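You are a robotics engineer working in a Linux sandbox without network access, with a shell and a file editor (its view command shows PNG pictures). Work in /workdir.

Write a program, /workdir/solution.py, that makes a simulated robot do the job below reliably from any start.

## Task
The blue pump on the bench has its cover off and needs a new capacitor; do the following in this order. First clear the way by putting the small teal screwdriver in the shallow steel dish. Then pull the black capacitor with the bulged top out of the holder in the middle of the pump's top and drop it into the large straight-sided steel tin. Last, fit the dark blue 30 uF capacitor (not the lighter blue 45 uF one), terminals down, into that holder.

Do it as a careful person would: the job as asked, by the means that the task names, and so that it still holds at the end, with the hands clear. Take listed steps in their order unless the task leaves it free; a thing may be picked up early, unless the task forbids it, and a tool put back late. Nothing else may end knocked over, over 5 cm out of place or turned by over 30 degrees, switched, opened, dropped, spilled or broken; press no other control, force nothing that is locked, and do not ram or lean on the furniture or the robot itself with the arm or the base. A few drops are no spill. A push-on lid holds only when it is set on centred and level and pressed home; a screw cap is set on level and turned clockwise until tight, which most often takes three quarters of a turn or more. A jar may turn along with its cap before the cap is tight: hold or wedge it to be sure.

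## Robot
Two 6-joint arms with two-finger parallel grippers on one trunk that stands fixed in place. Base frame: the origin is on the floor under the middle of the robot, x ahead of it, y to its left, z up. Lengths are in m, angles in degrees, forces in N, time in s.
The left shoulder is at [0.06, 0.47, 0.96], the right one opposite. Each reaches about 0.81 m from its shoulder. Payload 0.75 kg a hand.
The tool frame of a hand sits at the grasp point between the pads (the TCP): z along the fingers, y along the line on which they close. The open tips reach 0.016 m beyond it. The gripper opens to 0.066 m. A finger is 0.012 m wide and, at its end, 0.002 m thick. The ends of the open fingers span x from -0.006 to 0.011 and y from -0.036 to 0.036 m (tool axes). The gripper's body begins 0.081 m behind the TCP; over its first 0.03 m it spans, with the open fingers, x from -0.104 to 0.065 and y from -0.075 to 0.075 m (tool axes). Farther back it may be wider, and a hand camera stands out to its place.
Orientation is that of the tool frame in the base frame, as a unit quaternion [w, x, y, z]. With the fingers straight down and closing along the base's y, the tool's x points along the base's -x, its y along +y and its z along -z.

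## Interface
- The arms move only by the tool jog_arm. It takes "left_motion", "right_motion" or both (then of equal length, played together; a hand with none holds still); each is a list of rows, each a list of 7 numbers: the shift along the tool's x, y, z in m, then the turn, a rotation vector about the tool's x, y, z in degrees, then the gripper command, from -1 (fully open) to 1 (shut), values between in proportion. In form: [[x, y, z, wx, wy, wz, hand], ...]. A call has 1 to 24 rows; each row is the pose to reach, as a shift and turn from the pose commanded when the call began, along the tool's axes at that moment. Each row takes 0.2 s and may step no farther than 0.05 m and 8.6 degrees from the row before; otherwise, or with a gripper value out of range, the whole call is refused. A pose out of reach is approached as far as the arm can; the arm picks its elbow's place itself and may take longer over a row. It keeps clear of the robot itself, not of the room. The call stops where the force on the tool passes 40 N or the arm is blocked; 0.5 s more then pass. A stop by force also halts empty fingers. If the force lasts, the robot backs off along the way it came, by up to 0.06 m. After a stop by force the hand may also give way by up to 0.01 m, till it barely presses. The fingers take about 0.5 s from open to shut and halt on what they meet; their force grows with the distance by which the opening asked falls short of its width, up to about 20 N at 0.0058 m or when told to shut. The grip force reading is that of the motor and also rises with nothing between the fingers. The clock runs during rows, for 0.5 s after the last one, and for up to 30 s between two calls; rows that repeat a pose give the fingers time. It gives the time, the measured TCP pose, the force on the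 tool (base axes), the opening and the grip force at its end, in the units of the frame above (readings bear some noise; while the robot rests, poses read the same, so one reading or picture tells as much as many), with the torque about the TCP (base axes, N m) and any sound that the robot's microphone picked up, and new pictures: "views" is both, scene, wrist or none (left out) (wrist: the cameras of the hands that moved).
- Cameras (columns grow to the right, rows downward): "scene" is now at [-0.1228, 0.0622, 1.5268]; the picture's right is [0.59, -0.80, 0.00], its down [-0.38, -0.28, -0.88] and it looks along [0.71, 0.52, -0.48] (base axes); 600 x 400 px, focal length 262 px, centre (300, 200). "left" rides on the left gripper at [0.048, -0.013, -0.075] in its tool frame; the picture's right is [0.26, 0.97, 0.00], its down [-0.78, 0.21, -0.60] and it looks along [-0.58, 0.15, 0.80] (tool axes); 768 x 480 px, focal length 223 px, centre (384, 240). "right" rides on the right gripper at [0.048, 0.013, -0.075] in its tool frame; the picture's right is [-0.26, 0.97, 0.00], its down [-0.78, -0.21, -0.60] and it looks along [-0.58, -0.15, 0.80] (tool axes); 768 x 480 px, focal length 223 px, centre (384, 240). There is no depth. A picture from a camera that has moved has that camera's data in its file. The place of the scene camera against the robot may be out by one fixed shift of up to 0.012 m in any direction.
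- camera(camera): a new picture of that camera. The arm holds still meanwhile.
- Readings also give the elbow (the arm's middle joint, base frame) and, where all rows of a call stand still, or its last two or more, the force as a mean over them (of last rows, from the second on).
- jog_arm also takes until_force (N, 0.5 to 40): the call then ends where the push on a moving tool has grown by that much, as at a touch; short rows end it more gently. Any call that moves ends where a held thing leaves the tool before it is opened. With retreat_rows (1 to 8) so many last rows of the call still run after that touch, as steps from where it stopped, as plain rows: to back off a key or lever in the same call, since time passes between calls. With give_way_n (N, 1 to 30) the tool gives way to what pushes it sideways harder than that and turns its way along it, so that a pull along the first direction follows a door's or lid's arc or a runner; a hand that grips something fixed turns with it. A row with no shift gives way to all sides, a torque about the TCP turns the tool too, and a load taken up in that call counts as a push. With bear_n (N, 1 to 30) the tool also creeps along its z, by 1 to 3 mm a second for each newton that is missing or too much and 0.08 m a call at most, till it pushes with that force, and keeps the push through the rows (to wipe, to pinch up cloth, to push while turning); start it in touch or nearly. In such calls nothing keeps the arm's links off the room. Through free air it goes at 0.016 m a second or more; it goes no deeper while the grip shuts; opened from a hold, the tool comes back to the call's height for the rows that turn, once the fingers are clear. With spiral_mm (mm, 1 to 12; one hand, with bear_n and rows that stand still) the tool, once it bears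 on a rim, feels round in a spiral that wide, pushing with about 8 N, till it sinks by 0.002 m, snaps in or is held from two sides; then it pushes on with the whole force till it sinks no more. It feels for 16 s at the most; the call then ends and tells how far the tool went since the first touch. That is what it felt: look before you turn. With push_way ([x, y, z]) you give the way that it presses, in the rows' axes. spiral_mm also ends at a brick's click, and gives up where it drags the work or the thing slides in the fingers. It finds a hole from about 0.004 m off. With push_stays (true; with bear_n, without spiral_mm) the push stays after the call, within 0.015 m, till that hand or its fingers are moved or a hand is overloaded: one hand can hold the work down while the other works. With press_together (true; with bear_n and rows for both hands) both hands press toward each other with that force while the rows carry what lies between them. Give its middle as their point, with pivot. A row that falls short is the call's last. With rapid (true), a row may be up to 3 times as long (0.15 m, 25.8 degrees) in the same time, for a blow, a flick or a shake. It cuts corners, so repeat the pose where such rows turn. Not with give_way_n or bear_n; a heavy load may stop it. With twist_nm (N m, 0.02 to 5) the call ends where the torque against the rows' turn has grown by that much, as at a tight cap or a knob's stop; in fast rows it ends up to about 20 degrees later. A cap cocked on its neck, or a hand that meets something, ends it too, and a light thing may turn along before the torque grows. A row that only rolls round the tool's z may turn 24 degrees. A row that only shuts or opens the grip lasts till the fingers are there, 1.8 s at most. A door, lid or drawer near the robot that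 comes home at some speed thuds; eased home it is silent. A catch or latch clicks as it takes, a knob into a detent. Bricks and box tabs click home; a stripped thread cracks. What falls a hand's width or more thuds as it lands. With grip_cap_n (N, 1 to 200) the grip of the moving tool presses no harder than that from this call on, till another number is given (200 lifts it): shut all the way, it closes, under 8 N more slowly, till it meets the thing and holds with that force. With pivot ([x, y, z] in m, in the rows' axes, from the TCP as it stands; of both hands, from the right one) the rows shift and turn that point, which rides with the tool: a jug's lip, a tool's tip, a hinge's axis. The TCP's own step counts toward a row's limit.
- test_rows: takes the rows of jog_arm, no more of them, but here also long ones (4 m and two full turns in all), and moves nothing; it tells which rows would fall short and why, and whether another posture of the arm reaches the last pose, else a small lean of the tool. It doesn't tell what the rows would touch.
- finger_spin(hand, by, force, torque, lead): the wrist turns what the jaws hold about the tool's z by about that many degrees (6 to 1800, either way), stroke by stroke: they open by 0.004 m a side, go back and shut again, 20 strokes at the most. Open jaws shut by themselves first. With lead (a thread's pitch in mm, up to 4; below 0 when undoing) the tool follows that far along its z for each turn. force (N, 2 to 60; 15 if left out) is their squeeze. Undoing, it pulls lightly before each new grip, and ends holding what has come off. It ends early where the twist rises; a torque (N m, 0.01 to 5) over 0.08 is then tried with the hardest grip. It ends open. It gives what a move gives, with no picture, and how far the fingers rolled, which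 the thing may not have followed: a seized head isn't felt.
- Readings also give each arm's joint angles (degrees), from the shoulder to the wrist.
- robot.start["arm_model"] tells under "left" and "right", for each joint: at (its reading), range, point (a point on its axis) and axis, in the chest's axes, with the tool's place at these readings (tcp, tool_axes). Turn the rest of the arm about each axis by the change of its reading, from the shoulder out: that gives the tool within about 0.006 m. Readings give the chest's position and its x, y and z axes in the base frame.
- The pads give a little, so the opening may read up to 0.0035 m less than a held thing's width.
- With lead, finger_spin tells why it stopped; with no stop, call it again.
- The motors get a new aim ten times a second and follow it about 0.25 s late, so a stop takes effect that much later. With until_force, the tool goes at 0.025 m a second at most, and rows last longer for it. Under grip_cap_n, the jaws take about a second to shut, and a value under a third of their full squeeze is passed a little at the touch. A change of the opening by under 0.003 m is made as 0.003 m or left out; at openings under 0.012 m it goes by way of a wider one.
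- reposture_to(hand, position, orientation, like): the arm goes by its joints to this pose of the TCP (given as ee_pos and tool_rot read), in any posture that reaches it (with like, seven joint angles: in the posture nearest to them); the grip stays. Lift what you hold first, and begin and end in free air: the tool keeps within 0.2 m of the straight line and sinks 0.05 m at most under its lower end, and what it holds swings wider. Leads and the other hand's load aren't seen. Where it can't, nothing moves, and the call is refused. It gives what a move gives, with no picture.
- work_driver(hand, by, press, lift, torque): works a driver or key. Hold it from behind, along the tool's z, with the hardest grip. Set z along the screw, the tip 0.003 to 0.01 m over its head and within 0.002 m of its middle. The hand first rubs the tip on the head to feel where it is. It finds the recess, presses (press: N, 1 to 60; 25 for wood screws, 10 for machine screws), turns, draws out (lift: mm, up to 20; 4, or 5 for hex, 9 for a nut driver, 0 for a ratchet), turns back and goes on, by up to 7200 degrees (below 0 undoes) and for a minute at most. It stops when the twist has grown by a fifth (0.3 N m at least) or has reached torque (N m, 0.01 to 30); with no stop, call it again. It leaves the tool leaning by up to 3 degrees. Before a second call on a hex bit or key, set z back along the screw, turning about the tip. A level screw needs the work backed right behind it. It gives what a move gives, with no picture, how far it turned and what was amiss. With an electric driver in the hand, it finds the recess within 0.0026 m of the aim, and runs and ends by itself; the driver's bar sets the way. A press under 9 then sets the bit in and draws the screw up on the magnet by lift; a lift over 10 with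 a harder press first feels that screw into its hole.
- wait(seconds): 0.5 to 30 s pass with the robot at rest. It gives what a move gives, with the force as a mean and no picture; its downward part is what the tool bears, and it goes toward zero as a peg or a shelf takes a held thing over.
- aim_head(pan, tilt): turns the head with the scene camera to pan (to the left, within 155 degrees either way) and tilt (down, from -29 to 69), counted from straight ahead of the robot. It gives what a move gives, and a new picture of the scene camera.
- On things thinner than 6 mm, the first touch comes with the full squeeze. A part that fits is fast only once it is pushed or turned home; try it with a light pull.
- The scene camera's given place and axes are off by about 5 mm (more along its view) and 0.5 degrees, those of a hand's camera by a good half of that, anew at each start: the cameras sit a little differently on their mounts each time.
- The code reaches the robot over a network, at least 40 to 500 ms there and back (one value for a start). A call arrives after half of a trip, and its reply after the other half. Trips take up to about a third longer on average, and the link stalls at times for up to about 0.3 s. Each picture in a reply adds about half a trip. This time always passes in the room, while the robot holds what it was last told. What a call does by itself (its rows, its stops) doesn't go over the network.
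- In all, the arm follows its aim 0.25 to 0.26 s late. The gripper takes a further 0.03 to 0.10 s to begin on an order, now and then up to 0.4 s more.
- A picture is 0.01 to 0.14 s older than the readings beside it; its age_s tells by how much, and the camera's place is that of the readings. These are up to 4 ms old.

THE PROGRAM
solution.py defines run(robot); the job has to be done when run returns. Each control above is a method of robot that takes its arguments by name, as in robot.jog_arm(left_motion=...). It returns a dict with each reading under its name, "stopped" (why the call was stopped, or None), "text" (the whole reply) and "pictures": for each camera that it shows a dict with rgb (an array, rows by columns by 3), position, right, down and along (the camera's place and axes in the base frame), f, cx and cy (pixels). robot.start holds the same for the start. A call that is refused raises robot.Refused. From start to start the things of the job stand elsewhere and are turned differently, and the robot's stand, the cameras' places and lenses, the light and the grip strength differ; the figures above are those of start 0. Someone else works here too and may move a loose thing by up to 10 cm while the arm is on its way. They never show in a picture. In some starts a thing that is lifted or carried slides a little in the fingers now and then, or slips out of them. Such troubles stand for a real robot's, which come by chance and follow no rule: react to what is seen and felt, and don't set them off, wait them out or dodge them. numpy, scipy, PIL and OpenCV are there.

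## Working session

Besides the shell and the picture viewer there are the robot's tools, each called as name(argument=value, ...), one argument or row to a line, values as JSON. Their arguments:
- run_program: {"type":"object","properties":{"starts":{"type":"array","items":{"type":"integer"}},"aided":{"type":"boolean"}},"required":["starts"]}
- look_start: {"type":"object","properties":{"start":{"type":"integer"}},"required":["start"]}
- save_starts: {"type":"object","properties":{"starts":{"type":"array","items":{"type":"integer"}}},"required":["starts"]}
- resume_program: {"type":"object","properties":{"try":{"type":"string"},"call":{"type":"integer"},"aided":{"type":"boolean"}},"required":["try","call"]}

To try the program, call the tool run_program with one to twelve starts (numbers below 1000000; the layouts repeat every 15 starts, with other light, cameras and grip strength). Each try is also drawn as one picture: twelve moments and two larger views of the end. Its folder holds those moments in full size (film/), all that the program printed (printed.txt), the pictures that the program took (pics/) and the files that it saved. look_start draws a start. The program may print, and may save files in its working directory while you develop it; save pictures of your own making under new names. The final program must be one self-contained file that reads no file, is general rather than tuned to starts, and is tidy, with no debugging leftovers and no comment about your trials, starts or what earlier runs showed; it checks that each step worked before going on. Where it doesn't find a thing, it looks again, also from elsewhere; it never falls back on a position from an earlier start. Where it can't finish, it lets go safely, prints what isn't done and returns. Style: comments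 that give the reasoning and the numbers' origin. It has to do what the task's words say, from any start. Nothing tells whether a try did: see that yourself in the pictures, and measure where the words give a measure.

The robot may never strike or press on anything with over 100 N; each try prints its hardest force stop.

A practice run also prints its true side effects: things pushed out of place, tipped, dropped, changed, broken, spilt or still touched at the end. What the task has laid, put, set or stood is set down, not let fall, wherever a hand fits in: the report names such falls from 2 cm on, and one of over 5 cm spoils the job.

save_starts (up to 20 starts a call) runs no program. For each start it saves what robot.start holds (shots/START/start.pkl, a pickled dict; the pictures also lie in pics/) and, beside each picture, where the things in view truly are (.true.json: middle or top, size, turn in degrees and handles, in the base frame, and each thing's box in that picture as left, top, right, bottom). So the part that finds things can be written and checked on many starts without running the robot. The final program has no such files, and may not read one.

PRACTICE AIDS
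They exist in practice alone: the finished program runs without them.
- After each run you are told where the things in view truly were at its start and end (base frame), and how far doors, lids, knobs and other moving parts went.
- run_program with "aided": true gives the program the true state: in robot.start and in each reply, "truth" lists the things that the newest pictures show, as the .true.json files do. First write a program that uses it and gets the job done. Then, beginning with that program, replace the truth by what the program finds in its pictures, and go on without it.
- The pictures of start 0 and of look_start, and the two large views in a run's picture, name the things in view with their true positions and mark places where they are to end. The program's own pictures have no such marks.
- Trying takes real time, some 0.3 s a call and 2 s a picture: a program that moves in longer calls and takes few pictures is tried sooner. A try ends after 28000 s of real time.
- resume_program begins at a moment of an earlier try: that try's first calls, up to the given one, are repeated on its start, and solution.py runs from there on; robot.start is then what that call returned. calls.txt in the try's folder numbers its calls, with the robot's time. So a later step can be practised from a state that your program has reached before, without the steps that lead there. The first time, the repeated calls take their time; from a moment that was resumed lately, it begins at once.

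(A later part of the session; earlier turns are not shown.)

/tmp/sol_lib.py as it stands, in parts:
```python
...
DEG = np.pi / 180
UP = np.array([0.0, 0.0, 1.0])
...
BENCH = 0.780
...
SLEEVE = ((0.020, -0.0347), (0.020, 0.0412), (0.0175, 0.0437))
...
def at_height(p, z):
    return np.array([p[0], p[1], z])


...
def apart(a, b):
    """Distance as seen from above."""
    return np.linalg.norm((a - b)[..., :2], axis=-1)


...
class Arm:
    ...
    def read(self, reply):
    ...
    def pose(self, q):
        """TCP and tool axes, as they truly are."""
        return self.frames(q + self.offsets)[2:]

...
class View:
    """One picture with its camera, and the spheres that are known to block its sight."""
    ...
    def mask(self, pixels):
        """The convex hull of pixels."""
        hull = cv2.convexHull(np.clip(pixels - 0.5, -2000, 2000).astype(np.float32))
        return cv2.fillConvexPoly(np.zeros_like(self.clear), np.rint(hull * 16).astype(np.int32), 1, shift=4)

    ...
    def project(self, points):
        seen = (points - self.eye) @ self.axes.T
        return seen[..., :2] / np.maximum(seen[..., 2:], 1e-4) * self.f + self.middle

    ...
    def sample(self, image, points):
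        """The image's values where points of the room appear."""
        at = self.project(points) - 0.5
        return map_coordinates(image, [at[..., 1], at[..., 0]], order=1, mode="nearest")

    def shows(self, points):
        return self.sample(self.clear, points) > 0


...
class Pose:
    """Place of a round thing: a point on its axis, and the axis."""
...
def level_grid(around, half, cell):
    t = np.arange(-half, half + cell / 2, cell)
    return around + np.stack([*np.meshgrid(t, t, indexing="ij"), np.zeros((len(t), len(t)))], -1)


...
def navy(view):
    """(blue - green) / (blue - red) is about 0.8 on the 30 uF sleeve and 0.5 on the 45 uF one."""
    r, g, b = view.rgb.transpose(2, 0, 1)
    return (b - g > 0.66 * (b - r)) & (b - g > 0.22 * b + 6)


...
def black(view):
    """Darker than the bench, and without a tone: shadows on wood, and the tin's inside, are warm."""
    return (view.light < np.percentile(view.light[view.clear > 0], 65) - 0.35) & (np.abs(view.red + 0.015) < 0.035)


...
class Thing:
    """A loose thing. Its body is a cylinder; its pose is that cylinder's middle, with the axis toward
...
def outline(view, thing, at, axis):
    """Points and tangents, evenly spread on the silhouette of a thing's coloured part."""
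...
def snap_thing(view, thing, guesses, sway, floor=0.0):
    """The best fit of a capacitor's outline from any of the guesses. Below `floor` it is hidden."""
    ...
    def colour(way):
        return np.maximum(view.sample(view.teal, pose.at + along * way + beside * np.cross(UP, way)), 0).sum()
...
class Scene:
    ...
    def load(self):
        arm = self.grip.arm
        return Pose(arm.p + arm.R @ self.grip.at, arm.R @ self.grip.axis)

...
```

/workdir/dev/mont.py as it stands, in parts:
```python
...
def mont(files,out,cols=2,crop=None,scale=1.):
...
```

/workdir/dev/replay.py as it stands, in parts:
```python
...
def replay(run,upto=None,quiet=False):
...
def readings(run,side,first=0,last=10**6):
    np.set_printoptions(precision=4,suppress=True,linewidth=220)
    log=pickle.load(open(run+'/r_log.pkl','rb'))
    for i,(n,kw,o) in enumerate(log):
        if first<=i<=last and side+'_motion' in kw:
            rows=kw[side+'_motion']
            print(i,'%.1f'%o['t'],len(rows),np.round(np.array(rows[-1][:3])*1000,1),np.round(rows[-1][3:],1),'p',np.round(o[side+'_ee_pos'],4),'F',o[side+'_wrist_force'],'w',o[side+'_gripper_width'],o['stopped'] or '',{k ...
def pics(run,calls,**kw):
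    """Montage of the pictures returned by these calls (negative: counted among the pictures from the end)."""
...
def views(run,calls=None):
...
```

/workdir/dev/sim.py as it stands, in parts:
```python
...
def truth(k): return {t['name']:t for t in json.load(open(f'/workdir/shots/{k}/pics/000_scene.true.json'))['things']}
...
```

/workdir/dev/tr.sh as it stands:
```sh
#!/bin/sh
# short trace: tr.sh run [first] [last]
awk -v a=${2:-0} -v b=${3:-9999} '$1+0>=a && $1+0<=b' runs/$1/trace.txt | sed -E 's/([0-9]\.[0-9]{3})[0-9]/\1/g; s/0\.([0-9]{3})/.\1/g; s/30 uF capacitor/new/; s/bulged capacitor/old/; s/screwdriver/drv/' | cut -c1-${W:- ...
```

View /workdir/pics/m.png

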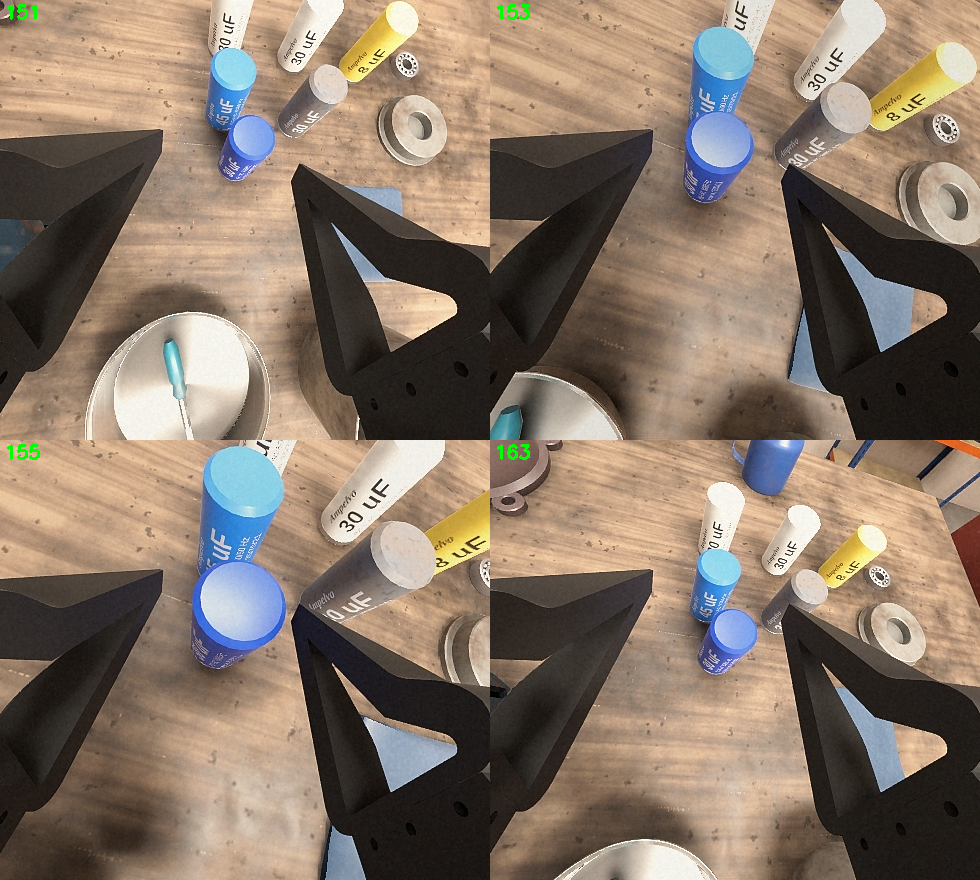

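```bash
cd /workdir && python3 -c "
from dev.replay import *
ims=[]
for v in views('runs/020_start10',[151,153,155]):
    a=np.clip(v.rgb,0,255).astype(np.uint8)
    m=navy(v); b=a.copy(); b[m]=(0,255,0)
    n=np.clip(v.navy*500+100,0,255).astype(np.uint8)[...,None].repeat(3,2)
    ims+=[a,b,n]
    if v.i==155:
        for (x,y) in [(390,205),(390,190),(405,215),(425,205),(375,255),(380,120),(390,70),(400,130)]:
            r,g,bb=v.rgb[y,x]; print(x,y,v.rgb[y,x],(bb-g)/(bb-r),(bb-g)/bb, v.navy[y,x])
mont(ims,'pics/m.png',cols=3,crop=(300,40,480,290),scale=1.5)
"
```

```text
390 205 [166.64 212.65 273.24] 0.5683893 0.22174892 0.15903102
390 190 [148.19 195.13 271.38] 0.6189927 0.28098395 0.20013718
405 215 [146.27 192.5  274.22] 0.63867676 0.2980115 0.21448985
425 205 [114.33 166.92 274.61] 0.6719308 0.39217886 0.282669
375 255 [ 84.45  97.54 170.16] 0.84730756 0.42677224 0.19059575
380 120 [ 36.91 131.06 250.17] 0.55849606 0.47610438 0.31261778
390 70 [122.3  214.23 273.88] 0.3935188 0.21779189 0.15655747
400 130 [ 49.7  145.19 263.63] 0.55364865 0.44926894 0.31086227
```

View /workdir/pics/m.png

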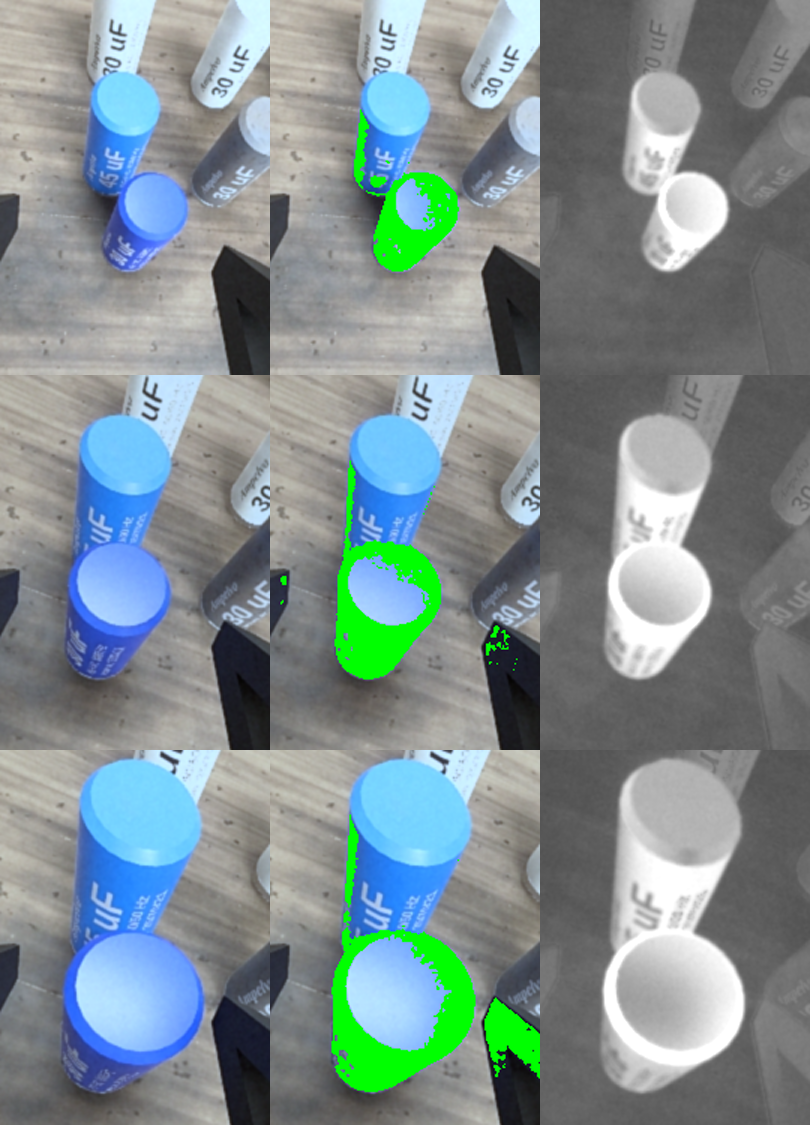

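```bash
cd /workdir && cat dev/obs.py | head -30; cat dev/data.py; python3 -c "
import json,glob
for f in glob.glob('shots/10/pics/*scene*.true.json'): print(open(f).read()[:1500])
"; ls runs; du -sh runs
```

```text
"""Collects, from recorded tries, as-read poses of the deck and of the standing new capacitor, with their true places."""
from dev.replay import *
from dev.t19a import ring_edges
import json,glob,os,re
def truth(start):
    d=json.load(open(glob.glob('shots/%d/pics/*scene*.true.json'%(start%15))[0]))
    return {t['name']:np.array(t['centre']) for t in (d if isinstance(d,list) else d.get('things',d))}
def collect(run):
    T=truth(int(run.split('start')[1])); deck=at_height(T['bulged capacitor'],DECK); cap=at_height(T['new dark blue thirty microfarad capacitor'],BENCH+.0425)
    new=Thing("30 uF capacitor", 0.020, 0.0425, navy, "navy", 0.08, 26 * DEG); out=[]
    for v in views(run):
        a=v.arm
        if a.width<.045 and a.width>.03: v.hide(beads(a.p+.01*UP,a.p-.06*UP,.024,5))
        if np.linalg.norm(deck-v.eye)<.3:
            rough=find_rings(v,DECK_RINGS,deck,.04,LIFTS); keep=v.clear
            v.hide(beads(rough.at + 0.01 * UP, rough.at + 0.027 * UP, 0.022, 3))
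            p=snap_rings(v,DECK_RINGS,rough,4*DEG); p=snap_rings(v,DECK_RINGS,p,4*DEG); v.clear=keep
            if p.fit>.68 and np.linalg.norm(deck-v.eye)<.3: out.append(dict(i=v.i,side=a.side,q=a.q.copy(),w=a.width,kind='deck',at=(p.at-a.p)@a.R,axis=p.axis@a.R,true=deck,fit=p.fit))
        if np.linalg.norm(cap-v.eye)<.25:
            c=[p for p in find_thing(v,new,at_height(cap,BENCH),.04) if p.axis[2]>.7]
            if c:
                p=snap_thing(v,new,c[:1],4*DEG); p=snap_thing(v,new,[p],4*DEG)
                if p.fit>.8 and a.width>.045: out.append(dict(i=v.i,side=a.side,q=a.q.copy(),w=a.width,kind='cap',at=(p.at-a.p)@a.R,axis=p.axis@a.R,true=cap,fit=p.fit))
        for name,rings,top,r in (('scrap tin',TIN_RINGS,TIN_TOP,TIN_R),('nut dish',DISH_RINGS,DISH_TOP,DISH_R)):
            true=at_height(T[name],top)
            if apart(a.p,true)>.11 or a.p[2]>1.03: continue
            g=[find_rings(v,rings,true,.03,l) for l in LIFTS.reshape(3,3)]
            p=max((snap(v,p,ring_edges(v,rings),(8,6,4,3,2),2*DEG) for p in g),key=lambda p:p.fit); p=snap(v,p,ring_edges(v,rings),(8,6,4,3,2),2*DEG)
            if p.fit>.6: out.append(dict(i=v.i,side=a.side,q=a.q.copy(),w=a.width,kind=name[-4:].strip(),at=(p.at-a.p)@a.R,axis=p.axis@a.R,true=true,fit=p.fit))
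    return out
import pickle,glob,os,numpy as np
def load(pattern='runs/00[78]_*'):
    out=[]
    for d in sorted(glob.glob('/workdir/'+pattern)):
        if not os.path.exists(d+'/r_log.pkl'): continue
        log=pickle.load(open(d+'/r_log.pkl','rb')); notes=pickle.load(open(d+'/r_notes.pkl','rb'))
        T={}; at={}
        for i,(n,kw,o) in enumerate(log):
            T=dict(T); T.update({t['name']:t for t in o.get('truth',[])}); at[i]=T
        T0=[n[2] for n in notes if n[1]=='truth'][0]
        for n in notes:
            if n[1]=='pic':
                i,_,tag,side,p,R,q=n
                out.append(dict(run=os.path.basename(d),tag=tag,side=side,pic=log[i][2]['pictures'][side],T={**T0,**at[i]},p=p,R=R,q=q,start=log[0][2]))
    return out
CAP='new dark blue thirty microfarad capacitor'
{"time_s": 0.0, "things": [{"name": "small screwdriver", "centre": [0.463, 0.775, 1.1], "size": [0.089, 0.014, 0.014], "yaw": -135.0, "tilt": 9, "foot_top_z": [1.092, 1.108]}, {"name": "nut dish", "centre": [0.522, 0.632, 0.801], "size": [0.15, 0.146, 0.042], "yaw": -49.0, "tilt": 0, "foot_top_z": [0.78, 0.822], "box": [249, 290, 283, 318]}, {"name": "bulged capacitor", "centre": [0.46, 0.841, 1.094], "size": [0.041, 0.041, 0.09], "yaw": 175.0, "tilt": 0, "foot_top_z": [1.049, 1.139], "box": [212, 229, 222, 242]}, {"name": "scrap tin", "centre": [0.647, 0.5, 0.825], "size": [0.12, 0.12, 0.09], "yaw": -162.0, "tilt": 0, "foot_top_z": [0.78, 0.87], "box": [293, 279, 320, 313]}, {"name": "new dark blue thirty microfarad capacitor", "centre": [0.712, 0.759, 0.822], "size": [0.04, 0.04, 0.085], "yaw": -161.0, "tilt": 0, "foot_top_z": [0.78, 0.865], "box": [267, 263, 275, 280]}, {"name": "blue submersible pump", "centre": [0.433, 0.87, 0.947], "size": [0.258, 0.184, 0.335], "yaw": 135.0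, "tilt": 0, "foot_top_z": [0.78, 1.115], "box": [181, 228, 243, 313]}, {"name": "blue pump cord", "centre": [0.367, 1.003, 0.897], "corners": [[0.153, 1.072, 0.91], [0.526, 0.908, 1.063], [0.547, 0.95, 1.026], [0.153, 1.072, 0.92]], "top_z": 1.063}]}
002_start1
003_start1
004_start1
005_start3
006_start14
006_start2
006_start4
006_start5
007_start2
007_start5
008_start1
008_start14
008_start19
008_start30
008_start33
008_start38
008_start42
008_start51
009_start5
010_start5
010_start9
011_start5
012_start5
012_start7
012_start9
014_start2
014_start7
014_start9
015_start9
016_start7
016_start9
017_start1
017_start2
017_start6
017_start7
018_start6
019_start7
020_start0
020_start10
020_start12
020_start14
020_start3
020_start5
1.9G	runs
```

```bash
cd /workdir && cat > dev/t30.py <<'E'
"""Pictures in which the new capacitor stands at its first place, with its fitted pose."""
from dev.replay import *
from dev.obs import truth
import glob,pickle
out=[]
new=Thing("30 uF capacitor", 0.020, 0.0412, SLEEVE, navy, "navy", 0.08, 26 * DEG)
for run in sorted(glob.glob('runs/0*')):
    if not os.path.exists(run+'/r_log.pkl') or int(run[5:8])<7: continue
    cap=at_height(truth(int(run.split('start')[1]))[CAP],BENCH+.0412); n=0
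    try: vs=views(run)
    except Exception as e: print(run,e); continue
    for v in vs:
        a=v.arm
        if a.width<.045 and np.linalg.norm(a.p-cap)<.06: break
        if np.linalg.norm(cap-v.eye)>.33 or not v.shows(cap[None])[0]: continue
        g=[Pose(cap+d,UP) for d in level_grid(np.zeros(3),.015,.015).reshape(-1,3)]
        p=snap_thing(v,new,g,2*DEG)
        if p.fit>.7 and apart(p.at,cap)<.03 and n<5:
            n+=1; out.append((run,v.i,p))
    print(run,n,flush=True)
pickle.dump(out,open('/tmp/caps.pkl','wb'))
E
python3 -m dev.t30 2>&1 | tr '\n' ';'
```

```text
runs/007_start2 3;runs/007_start5 4;runs/008_start1 3;runs/008_start14 3;runs/008_start19 3;runs/008_start30 2;runs/008_start33 2;runs/008_start38 2;runs/008_start42 4;runs/008_start51 3;runs/009_start5 0;runs/010_start5 1;runs/010_start9 4;runs/012_start5 5;runs/012_start7 3;runs/012_start9 5;runs/014_start2 0;runs/014_start7 0;runs/014_start9 0;runs/015_start9 3;runs/016_start7 5;runs/016_start9 5;runs/017_start1 5;runs/017_start2 5;runs/017_start6 4;runs/017_start7 5;runs/018_start6 0;runs/019_start7 0;runs/020_start0 0;runs/020_start10 5;runs/020_start12 5;runs/020_start14 5;runs/020_start3 5;runs/020_start5 5;
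```

```bash
cd /workdir && cat > dev/t31.py <<'E'
from dev.replay import *
import pickle,itertools
C=pickle.load(open('/tmp/caps.pkl','rb')); new=Thing("30 uF capacitor", 0.020, 0.0412, SLEEVE, navy, "navy", 0.08, 26 * DEG)
D=[]
for run,g in itertools.groupby(C,key=lambda c:c[0]):
    g=list(g); P={i:p for _,i,p in g}
    for v in views(run,list(P)):
        v.pixels=v.pixels.astype(np.float32); v.p=P[v.i]; v.run=run
        log=None
        D.append(dict(run=run,i=v.i,p=P[v.i],rgb=v.rgb.astype(np.float16),clear=v.clear,eye=v.eye,axes=v.axes,f=v.f,middle=v.middle,sil=v.mask(v.project(outline(v,new,v.p.at,v.p.axis)[0]))))
pickle.dump(D,open('/tmp/capviews.pkl','wb'))
E
python3 -m dev.t31; cat > dev/t32.py <<'E'
from dev.lib import *
import pickle
D=pickle.load(open('/tmp/capviews.pkl','rb')); last=None
for d in D:
    if d['run']==last: continue
    last=d['run']
    r,g,b=d['rgb'].astype(float).transpose(2,0,1); k=(b-g)/np.maximum(b-r,1)
    sil=cv2.erode(d['sil'],np.ones((3,3),np.uint8))&d['clear']>0
    near=cv2.dilate(d['sil'],np.ones((121,121),np.uint8))&(1-cv2.dilate(d['sil'],np.ones((7,7),np.uint8)))&d['clear']>0
    oth=near&(b-g>0.22*b+6)
    print(d['run'][5:],d['i'],'in',np.percentile(k[sil],[5,25,50,75]),'out',oth.sum(),np.percentile(k[oth],[25,50,90,98]) if oth.sum() else '', 'bench',np.median(d['rgb'][near].astype(float),0))
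E
python3 -m dev.t32
```

```text
007_start2 36 in [0.58 0.63 0.66 0.72] out 2623 [0.48 0.48 0.5  0.55] bench [151.38 166.75 166.88]
007_start5 31 in [0.74 0.76 0.78 0.81] out 0  bench [157.38 149.38 140.75]
008_start1 32 in [0.75 0.77 0.79 0.82] out 0  bench [152.38 142.62 133.38]
008_start14 50 in [0.73 0.74 0.76 0.8 ] out 538 [0.54 0.54 0.56 0.56] bench [110.38 109.   106.5 ]
008_start19 24 in [0.68 0.68 0.74 0.77] out 0  bench [155.75 147.38 137.62]
008_start30 33 in [0.71 0.72 0.74 0.78] out 1812 [0.44 0.52 0.68 0.77] bench [146.38 148.5  146.  ]
008_start33 44 in [0.74 0.75 0.76 0.8 ] out 688 [0.57 0.59 0.67 0.7 ] bench [137.25 134.75 132.5 ]
008_start38 33 in [0.65 0.67 0.69 0.77] out 3958 [0.54 0.54 0.56 0.64] bench [152.5  158.62 158.12]
008_start42 29 in [0.53 0.56 0.69 0.75] out 0  bench [217.5  203.12 187.62]
008_start51 25 in [0.5  0.53 0.7  0.75] out 0  bench [173.5  170.   161.12]
010_start5 31 in [0.74 0.76 0.78 0.82] out 0  bench [176.88 164.88 155.5 ]
010_start9 18 in [0.69 0.73 0.77 0.79] out 0  bench [159.   153.62 142.25]
012_start5 32 in [0.61 0.61 0.69 0.76] out 922 [0.52 0.54 0.62 0.66] bench [173.75 179.5  174.38]
012_start7 18 in [0.63 0.65 0.71 0.74] out 2175 [0.53 0.56 0.62 0.65] bench [150.75 164.38 159.62]
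012_start9 18 in [0.69 0.7  0.76 0.78] out 0  bench [151.   148.38 140.12]
015_start9 19 in [0.7  0.71 0.76 0.79] out 1992 [0.58 0.61 0.66 0.7 ] bench [142.12 139.75 132.5 ]
016_start7 21 in [0.64 0.66 0.72 0.75] out 2266 [0.53 0.56 0.63 0.65] bench [144.12 154.   148.19]
016_start9 20 in [0.7  0.71 0.76 0.79] out 899 [0.56 0.58 0.63 0.67] bench [148.5  145.12 137.38]
017_start1 24 in [0.69 0.7  0.76 0.8 ] out 1790 [0.57 0.6  0.68 0.72] bench [149.5  139.12 128.88]
017_start2 19 in [0.59 0.6  0.73 0.79] out 0  bench [179.62 174.5  158.75]
017_start6 22 in [0.6  0.63 0.75 0.77] out 0  bench [183.38 172.   161.5 ]
017_start7 21 in [0.65 0.66 0.72 0.75] out 2565 [0.53 0.56 0.64 0.67] bench [143.75 150.   143.25]
020_start10 23 in [0.61 0.73 0.75 0.77] out 0  bench [178.   173.38 161.5 ]
020_start12 34 in [0.63 0.65 0.66 0.76] out 0  bench [180.38 168.88 157.5 ]
020_start14 74 in [0.68 0.69 0.7  0.81] out 0  bench [132.62 126.25 118.38]
020_start3 31 in [0.69 0.75 0.77 0.81] out 386 [0.66 0.7  0.75 0.79] bench [155.   142.75 132.25]
020_start5 21 in [0.63 0.64 0.75 0.81] out 16 [0.61 0.62 0.68 0.71] bench [182.62 172.   158.62]
```

```bash
cd /workdir && cat dev/ed.py; cat > dev/t33.py <<'E'
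from dev.replay import *
real=sol_lib.snap_thing
rows=[]
def spy(view,thing,guesses,sway,floor=0.0):
    p=real(view,thing,guesses,sway,floor)
    pts=outline(view,thing,p.at,p.axis)[0]
    m=view.mask(view.project(np.maximum(pts,[-9,-9,floor])))&view.clear
    rows.append((thing.name[:4],sys._getframe(1).f_code.co_name,p.fit,(thing.colour(view)&m).sum()/max(m.sum(),1)))
    return p
sol_lib.snap_thing=spy
for s in (0,5,12,14,3,10):
    replay('runs/020_start%d'%s,quiet=True)
for k in sorted(set(r[:2] for r in rows)):
    a=np.array([r[2:] for r in rows if r[:2]==k]); g=a[a[:,0]>.45]
    print(k,len(a),len(g),'share of good fits',np.sort(g[:,1])[:14] if len(g) else '', np.median(g[:,1]) if len(g) else '')
E
time python3 -m dev.t33
```

```text
def sub(f,a,b):
    import glob
    f=glob.glob('/workdir/parts/%s*.py'%f)[0] if len(f)==2 else f
    s=open(f).read(); assert s.count(a)==1,(f,a,s.count(a)); open(f,'w').write(s.replace(a,b))
Trying again, as the left arm was stopped in row 1 (left hand): the held thing left the tool; the commanded pose is now the measured one.
Trying again, as the screwdriver is not where it was.
Trying again, as not found: screwdriver.
Trying again, as not found: screwdriver.
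Trying again, as not found: screwdriver.
Trying again, as not found: screwdriver.
Trying again, as not found: screwdriver.
Trying again, as not found: screwdriver.
Trying again, as not found: screwdriver.
Trying again, as not found: screwdriver.
Trying again, as not found: screwdriver.
Trying again, as not found: screwdriver.
Not done: put the screwdriver in the dish; drop the bulged capacitor into the tin; fit the 30 uF capacitor.
All three steps are done.
Trying again, as the bulged capacitor is not where it was.
Trying again, as the bulged capacitor is not where it was.
Trying again, as not found: bulged capacitor.
All three steps are done.
Trying again, as the right arm was stopped in row 3 (right hand): the held thing left the tool; the commanded pose is now the measured one.
Trying again, as the right arm was stopped in row 1 (right hand): the held thing left the tool; the commanded pose is now the measured one.
All three steps are done.
All three steps are done.
Trying again, as the 30 uF capacitor is not where it was.
Trying again, as the 30 uF capacitor is not where it was.
Trying again, as the 30 uF capacitor is not where it was.
Trying again, as not found: 30 uF capacitor.
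Trying again, as the 30 uF capacitor is not where it was.
Trying again, as the 30 uF capacitor is not where it was.
Trying again, as not found: 30 uF capacitor.
Trying again, as the 30 uF capacitor is not where it was.
Trying again, as the 30 uF capacitor is not where it was.
Trying again, as the 30 uF capacitor is not where it was.
Trying again, as the 30 uF capacitor is not where it was.
Trying again, as not found: 30 uF capacitor.
Not done: fit the 30 uF capacitor.
('30 u', 'see_load') 82 81 share of good fits [0.2123 0.3069 0.315  0.325  0.3325 0.3409 0.3425 0.3465 0.3507 0.3535 0.3558 0.3579 0.3581 0.3589] 0.44327309236947793
('30 u', 'spot_in_holder') 16 4 share of good fits [0.3666 0.3967 0.402  0.5961] 0.39939206010491685
('30 u', 'spot_resting') 106 44 share of good fits [0.1081 0.1156 0.1216 0.125  0.1457 0.1547 0.1586 0.1589 0.2282 0.3794 0.4783 0.4789 0.482  0.4925] 0.6510629346603662
('bulg', 'see_load') 18 18 share of good fits [0.1803 0.512  0.5661 0.5707 0.587  0.5922 0.6102 0.6142 0.6207 0.6285 0.6512 0.6759 0.6826 0.7208] 0.6245733996292389
('bulg', 'spot_in_holder') 23 18 share of good fits [0.4163 0.4743 0.5252 0.578  0.636  0.7515 0.7612 0.7719 0.7931 0.7964 0.8083 0.834  0.8412 0.8686] 0.7947546358758746
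('bulg', 'spot_resting') 28 7 share of good fits [0.3003 0.373  0.3913 0.4045 0.4118 0.4942 0.5839] 0.40454545454545454
real	5m51.366s
user	5m50.696s
sys	0m1.034s
```

```bash
cd /workdir && W=230 dev/tr.sh 020_start12 | grep -v "^[0-9]* \(deck\|foot\|load\)" | head -60
```

```text
1 pump (0.71 [.500 .150 1.093] [.000 .000 1.000])
2 survey dish (0.70 [.397 -.071 .822] [.000 .000 1.000])
2 survey tin (0.75 [.423 -.245 .870] [.000 .000 1.000])
2 new ((0.96 [.546 -.030 .821] [.000 .000 1.000]) (0.92 [.576 -.033 .800] [-.996 .087 .000]) (0.37 [.714 -.058 .800] [-.996 .087 .000]))
5 in vessel drv 0.00
5 drv ((0.87 [.495 .121 1.099] [1.000 .000 .000]) (0.51 [.744 -.092 .786] [.906 .422 .000]) (0.23 [.606 .019 .786] [.965 .258 .000]))
10 plan 1.77 1.41 0.36 left 136.00 True [.397 -.071 .792] 0.00 -42.00
15 drv ((0.87 [.494 .124 1.099] [1.000 .000 .000]))
15 plan 1.63 1.27 0.35 left 136.00 True [.397 -.071 .792] 0.00 -42.00
18 drv ((0.89 [.495 .121 1.099] [1.000 .000 .000]) (0.13 [.620 .100 .786] [.965 .258 .000]) (0.11 [.585 .223 1.099] [.866 .500 .000]))
21 drv ((0.90 [.495 .121 1.099] [1.000 .000 .000]) (0.08 [.597 .090 .786] [.766 .642 .000]) (0.07 [.419 .065 .786] [-.866 .500 .000]))
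31 slid 0.00
31 plan 0.39 0.00 0.39 left 136.00 True [.397 -.071 .792] 0.00 -42.00
34 dish 0.33 0.69 [.393 -.059 .826]
34 plan 0.31 0.00 0.31 left 136.00 True [.393 -.059 .792] 0.00 -36.00
36 dish 0.42 0.76 [.394 -.060 .825]
44 dish 0.66 0.68 [.393 -.058 .827]
44 in vessel drv 1.75
44 plan 4.15 0.64 0.10 left 40.00 False [.376 .095 .780] 0.00 36.00
47 holder old 0.97 [-.000 .000 -.002] [.006 -.000 1.000]
47 plan 4.08 0.57 0.10 left 40.00 False [.377 .095 .780] 0.00 36.00
49 holder old 0.90 [-.000 .000 -.003] [.004 -.007 1.000]
51 holder old 0.88 [-.000 .000 -.003] [.021 .001 .999]
56 slid -0.36
57 plan 4.19 0.00 0.27 left 39.64 False [.378 .094 .780] 0.00 35.05
70 old ((0.28 [.419 .136 .820] [.000 .000 1.000]))
70 old ((0.28 [.408 .126 .830] [-.031 .027 .999]))
70 trouble the old is not where it was
78 holder old 0.39 [-.003 .002 .042] [.005 .019 .999]
78 in vessel old 0.00
78 old ((0.62 [.466 .229 1.133] [.000 .000 1.000]) (0.55 [.470 .236 1.113] [1.000 .000 .000]) (0.54 [.376 .096 .820] [.000 .000 1.000]))
78 old ((0.21 [.465 .230 1.141] [.001 -.004 1.000]) (0.15 [.480 .235 1.113] [.999 .012 .001]) (0.94 [.376 .097 .808] [-.013 -.009 .999]))
78 plan 1.77 0.98 0.79 right 44.00 True [.423 -.245 .785] 0.03 108.00
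82 old ((0.57 [.288 .116 .800] [.258 .965 .000]) (0.56 [.305 -.004 .800] [-.258 .965 .000]) (0.55 [.321 .000 .820] [.000 .000 1.000]))
82 old ((0.38 [.284 .108 .785] [.227 .973 .020]) (0.23 [.303 -.003 .815] [-.223 .974 -.013]) (0.47 [.320 -.000 .826] [-.011 .001 .999]))
82 trouble the old is not where it was
87 holder old 0.41 [-.003 .002 .042] [.006 .017 .999]
87 in vessel old 0.00
87 old ((0.66 [.474 .238 1.113] [-.819 .573 .000]) (0.55 [.459 .233 1.133] [.000 .000 1.000]) (0.38 [.614 .140 .820] [.000 .000 1.000]))
87 old ((0.24 [.472 .247 1.145] [-.826 .563 -.000]) (0.32 [.464 .238 1.124] [-.019 .044 .998]) (0.42 [.597 .138 .817] [-.002 -.001 1.000]))
92 holder old 0.43 [-.002 .003 .041] [-.008 -.002 1.000]
92 in vessel old 0.00
92 old ((0.67 [.537 .305 .800] [-.707 .707 .000]) (0.43 [.527 .306 .820] [.000 .000 1.000]) (0.32 [.619 .227 .820] [.000 .000 1.000]))
92 old ((0.35 [.530 .313 .828] [-.717 .696 .000]) (0.30 [.523 .307 .850] [.040 .024 .998]) (0.00 [.619 .227 .820] [.000 .000 1.000]))
97 holder old 0.41 [-.018 .003 .001] [-.001 .002 1.000]
97 in vessel old 0.00
97 old ((0.62 [.446 .200 1.133] [.000 .000 1.000]) (0.58 [.451 .201 1.113] [.422 .906 .000]) (0.40 [.621 .173 .820] [.000 .000 1.000]))
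97 old ((0.08 [.453 .202 1.135] [-.005 .003 1.000]) (0.14 [.454 .196 1.113] [.426 .904 .000]) (0.36 [.606 .171 .816] [-.003 -.009 1.000]))
97 trouble not found: old
101 holder old 0.35 [-.003 .001 .041] [.003 .014 .999]
101 in vessel old 0.00
101 old ((0.71 [.378 .100 .820] [.000 .000 1.000]) (0.63 [.478 .235 1.113] [-.766 .642 .000]) (0.61 [.463 .233 1.133] [.000 .000 1.000]))
101 old ((0.93 [.373 .097 .808] [-.005 -.005 1.000]) (0.11 [.468 .236 1.119] [-.765 .643 -.000]) (0.39 [.464 .237 1.092] [-.006 .075 .997]))
101 plan 1.76 0.99 0.77 right 44.00 True [.423 -.245 .785] 0.03 108.00
104 old ((0.49 [.372 .104 .820] [.000 .000 1.000]) (0.50 [.365 .118 .800] [-.342 .939 .000]) (0.48 [.296 .116 .800] [-.087 .996 .000]))
104 old ((0.84 [.373 .103 .808] [-.054 -.017 .998]) (0.35 [.368 .109 .813] [-.316 .948 .000]) (0.60 [.283 .121 .775] [-.059 .998 -.013]))
104 plan 1.54 0.74 0.80 right 44.00 True [.423 -.245 .785] 0.03 90.00
106 old ((0.76 [.369 .108 .820] [.000 .000 1.000]) (0.65 [.365 .121 .800] [-.573 .819 .000]) (0.39 [.286 .151 .800] [-.258 .965 .000]))
106 old ((0.91 [.366 .108 .819] [.004 -.025 .999]) (0.20 [.362 .130 .767] [-.571 .820 -.003]) (0.23 [.272 .158 .776] [-.238 .971 -.013]))
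108 old ((0.90 [.369 .104 .820] [.000 .000 1.000]) (0.63 [.364 .119 .800] [-.939 .342 .000]) (0.46 [.412 -.027 .812] [-.996 .087 .000]))
```

```bash
cd /workdir && python3 -c "
from dev.replay import *
ims=[]
for v in views('runs/020_start12',[70,82,87,104]):
    a=np.clip(v.rgb,0,255).astype(np.uint8)
    m=black(v)&(v.clear>0); b=a.copy(); b[m]=(0,255,0)
    ims+=[a,b]
mont(ims,'pics/m.png',cols=2,scale=.7)
"
```

```text
(no output)
```

View /workdir/pics/m.png

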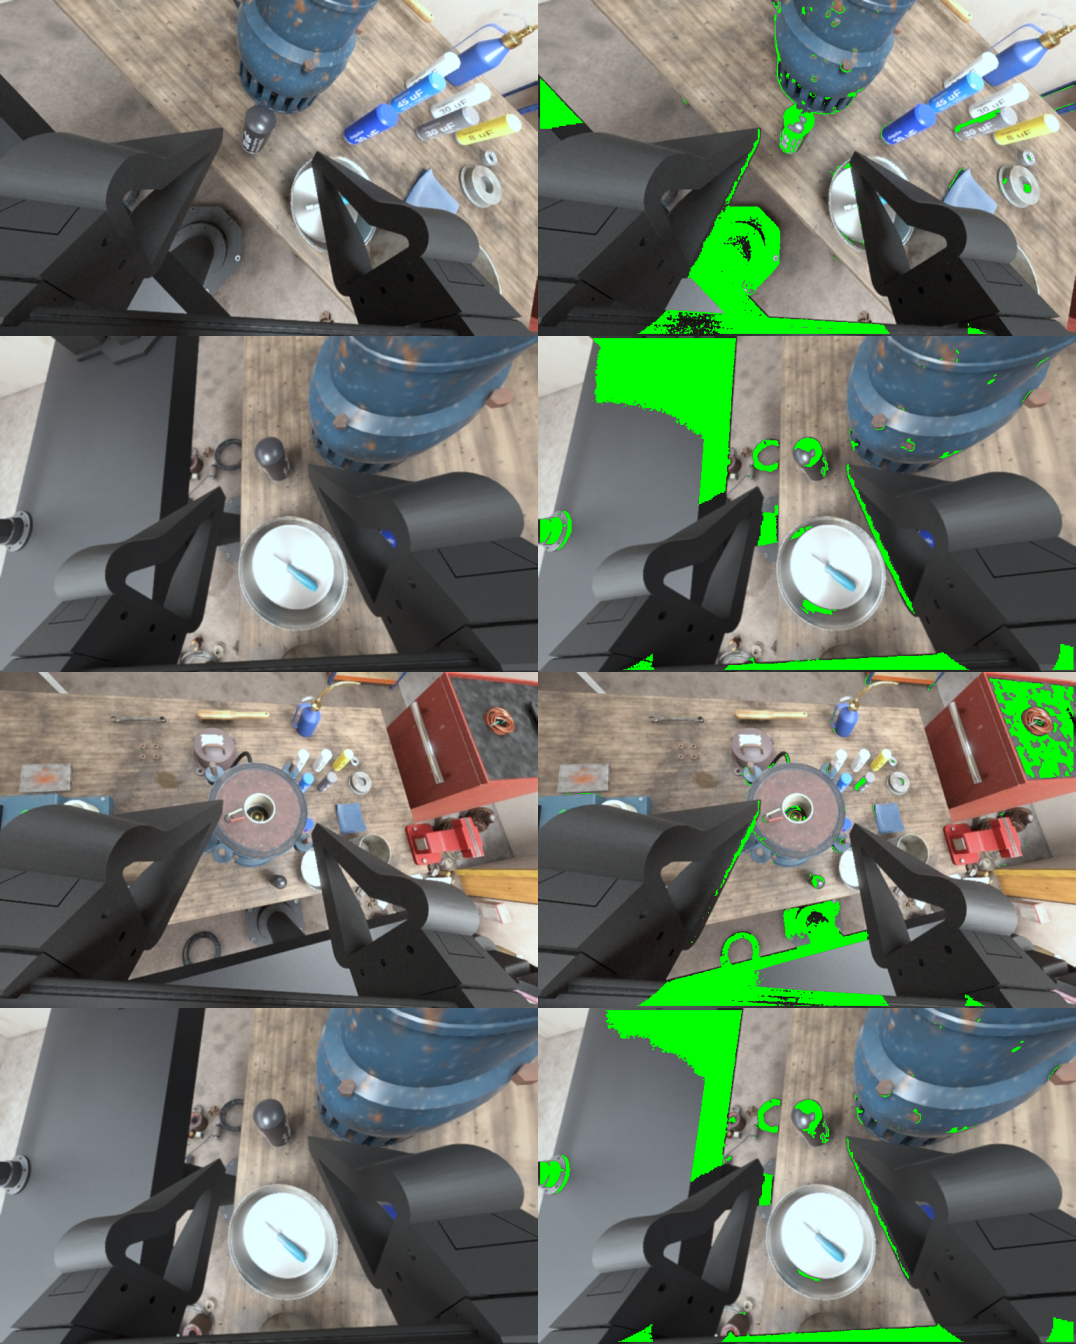

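```bash
cd /workdir && cat > dev/t34.py <<'E'
from dev.lib import *
import pickle
D=pickle.load(open('/tmp/capviews.pkl','rb')); new=Thing("30 uF capacitor", 0.020, 0.0412, SLEEVE, navy, "navy", 0.08, 26 * DEG)
def mk(d):
    v=View.__new__(View); v.__dict__.update({k:d[k] for k in('eye','axes','f','middle','clear')}); v.rgb=d['rgb'].astype(np.float32)
    r,g,b=v.rgb.transpose(2,0,1); v.navy=(b-g)/(r+g+b+30).mean(); return v
if __name__=='__main__':
  out=[]
  for d in D:
    v=mk(d); p=d['p']
    G=[Pose(a,UP) for a in level_grid(p.at+.01*UP,.09,.018).reshape(-1,3) if .04<apart(a,p.at)<.1]
    G=[g for g in G if view_ok] if 0 else [g for g in G if v.sample(v.navy,g.at[None])[0]>.08 and not v.sample(d['sil'],g.at[None])[0]]
    if not G: continue
    F=[snap_thing(v,new,[g],2*DEG) for g in G]; F=[f for f in F if apart(f.at,p.at)>.035]
    if F:
        f=max(F,key=lambda f:f.fit)
        if f.fit>.45: d['other']=f; d['osil']=v.mask(v.project(outline(v,new,f.at,f.axis)[0]))
  pickle.dump(D,open('/tmp/capviews.pkl','wb')); print(sum('other' in d for d in D),len(D))
E
python3 -m dev.t34; cat > dev/t35.py <<'E'
from dev.t34 import *
def stats(d,m):
    r,g,b=d['rgb'].astype(float).transpose(2,0,1); m=(m&d['clear'])>0; r,g,b=r[m],g[m],b[m]
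    blue=(b-g>.22*b+6); k=(b-g)/np.maximum(b-r,1)
    return [(blue&(k>.66)).mean(), np.median(k[blue]) if blue.any() else 0,(k[blue]>.66).mean(), np.percentile(k[blue],70), (b-g).sum()/(b-r).sum()]
A=np.array([stats(d,d['sil']) for d in D]); B=np.array([stats(d,d['osil']&(1-d['sil'])) for d in D if 'other' in d]); B2=np.array([stats(d,d['osil']) for d in D if 'other' in d])
for j in range(5): print(j,'30:',np.sort(A[:,j])[:6],np.median(A[:,j]),' 45:',np.sort(B[:,j])[-6:],np.median(B[:,j]),np.sort(B2[:,j])[-4:])
print(np.sort([d['other'].fit for d in D if 'other' in d]))
E
python3 -m dev.t35
```

```text
40 104/workdir/dev/t35.py:5: RuntimeWarning: Mean of empty slice.
  return [(blue&(k>.66)).mean(), np.median(k[blue]) if blue.any() else 0,(k[blue]>.66).mean(), np.percentile(k[blue],70), (b-g).sum()/(b-r).sum()]
numpy/_core/_methods.py:144: RuntimeWarning: invalid value encountered in scalar divide
  ret = ret.dtype.type(ret / rcount)
Traceback (most recent call last):
  File "/workdir/dev/t35.py", line 6, in <module>
    A=np.array([stats(d,d['sil']) for d in D]); B=np.array([stats(d,d['osil']&(1-d['sil'])) for d in D if 'other' in d]); B2=np.array([stats(d,d['osil']) for d in D if 'other' in d])
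                                                            ~~~~~^^^^^^^^^^^^^^^^^^^^^^^^^^
  File "/workdir/dev/t35.py", line 5, in stats
    return [(blue&(k>.66)).mean(), np.median(k[blue]) if blue.any() else 0,(k[blue]>.66).mean(), np.percentile(k[blue],70), (b-g).sum()/(b-r).sum()]
                                                                                                 ~~~~~~~~~~~~~^^^^^^^^^^^^
IndexError: index -1 is out of bounds for axis 0 with size 0
```

```bash
cd /workdir && sed -i 's/    return \[(blue/    if not blue.any(): return [0]*5\n    return [(blue/' dev/t35.py && cat >> dev/t35.py <<'E'
ims=[]
for d in [d for d in D if 'other' in d][::2]:
    a=np.clip(d['rgb'],0,255).astype(np.uint8); y,x=np.argwhere(d['sil']|d['osil']).mean(0).astype(int)
    a[cv2.morphologyEx(d['osil'],cv2.MORPH_GRADIENT,np.ones((2,2),np.uint8))>0]=(255,0,0)
    a=np.pad(a,((100,100),(100,100),(0,0)))[y:y+200,x:x+200].copy(); cv2.putText(a,'%.2f %.2f'%(stats(d,d['sil'])[1],stats(d,d['osil'])[1]),(2,14),0,.5,(0,255,0),2); ims.append(a)
mont(ims,'pics/m.png',cols=5)
E
python3 -m dev.t35
```

```text
0 30: [0.34 0.35 0.38 0.42 0.46 0.47] 0.8715344120505858  45: [0.12 0.12 0.12 0.13 0.15 0.53] 0.05767319161951369 [0.16 0.32 0.84 0.98]
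1 30: [0.56 0.66 0.67 0.67 0.68 0.68] 0.7543587897709924  45: [0.61 0.61 0.61 0.61 0.61 0.7 ] 0.5630594917907752 [0.61 0.62 0.7  0.77]
2 30: [0.37 0.49 0.54 0.55 0.55 0.55] 0.9924085043948058  45: [0.16 0.19 0.19 0.21 0.22 0.77] 0.07264092060452546 [0.25 0.37 0.94 1.  ]
3 30: [0.71 0.72 0.73 0.73 0.73 0.73] 0.7839773031514555  45: [0.63 0.64 0.64 0.64 0.64 0.72] 0.5956638402564807 [0.65 0.68 0.72 0.79]
4 30: [0.63 0.67 0.67 0.67 0.68 0.68] 0.7370304149352532  45: [0.6  0.6  0.61 0.61 0.62 0.71] 0.5428366122169028 [0.62 0.63 0.71 0.77]
[0.45 0.47 0.48 0.48 0.51 0.53 0.54 0.56 0.59 0.59 0.62 0.64 0.64 0.65 0.66 0.66 0.67 0.67 0.67 0.68 0.75 0.78 0.83 0.83 0.86 0.87 0.9  0.93 0.94 0.95 0.95 0.99 1.   1.   1.   1.   1.   1.   1.
 1.  ]
```

View /workdir/pics/m.png

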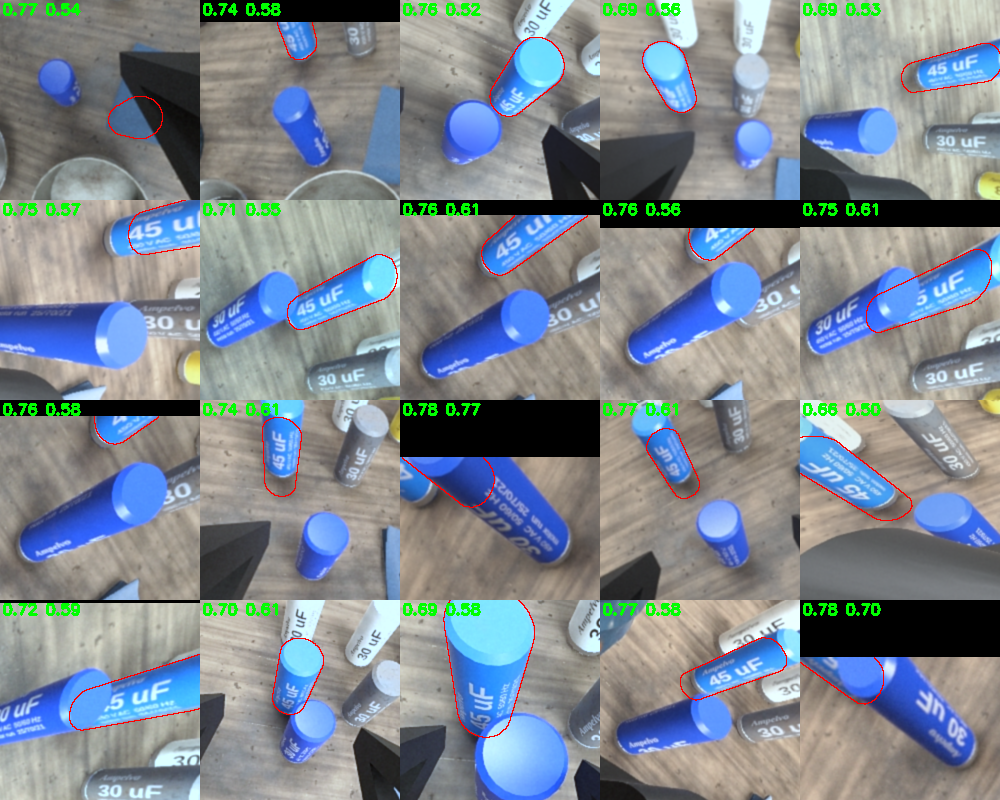

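```bash
cd /workdir && python3 -c "
from dev.replay import *
readings('runs/020_start0','left',14,24)
pics('runs/020_start0',[3,14,19,24,30,35],cols=2,scale=.8)
"
```

```text
15 35.8 2 [-1.7 -0.8 13. ] [ 0.1 -0.  -0.5  0. ] p [0.3256 0.7878 1.1185] F [-0.8, -0.2, 6.3] w 0.032  
16 36.5 1 [-0.7 -1.   3.1] [0.3 0.1 0.2 0. ] p [0.326  0.7887 1.1144] F [0.3, 1.1, 7.2] w 0.032  
17 38.1 4 [0. 0. 0.] [0. 0. 0. 1.] p [0.3272 0.7902 1.1133] F [2.9, 5.0, 12.8] w 0.0129  
18 39.3 3 [ 18.4  -1.9 -29.5] [ 0.1  0.4 -0.1  1. ] p [0.3251 0.7882 1.142 ] F [-8.3, -10.0, -10.7] w 0.0129  
20 40.5 2 [  1.6  -0.9 -74.6] [ 0.4  1.8 -0.1  1. ] p [0.3028 0.7673 1.193 ] F [2.0, 1.3, -7.5] w 0.0138  
21 41.6 14 [-128.6  200.   154.5] [-32.5  -8.4  69.3   1. ] p [0.3033 0.7662 1.1936] F [-1.8, -1.3, -0.6] w 0.0 stopped in row 1 (left hand): the held thing left the tool; the commanded pose is now the measured one 
22 43.1 4 [0. 0. 0.] [0. 0. 0. 0.] p [0.3034 0.7661 1.1936] F [-1.5, -1.0, 0.5] w 0.032  
23 45.6 2 [ 11.   -6.  -41.5] [-0.1 -1.2 -1.5  0. ] p [0.2903 0.7593 1.2358] F [-6.0, -9.8, -14.3] w 0.032  
```

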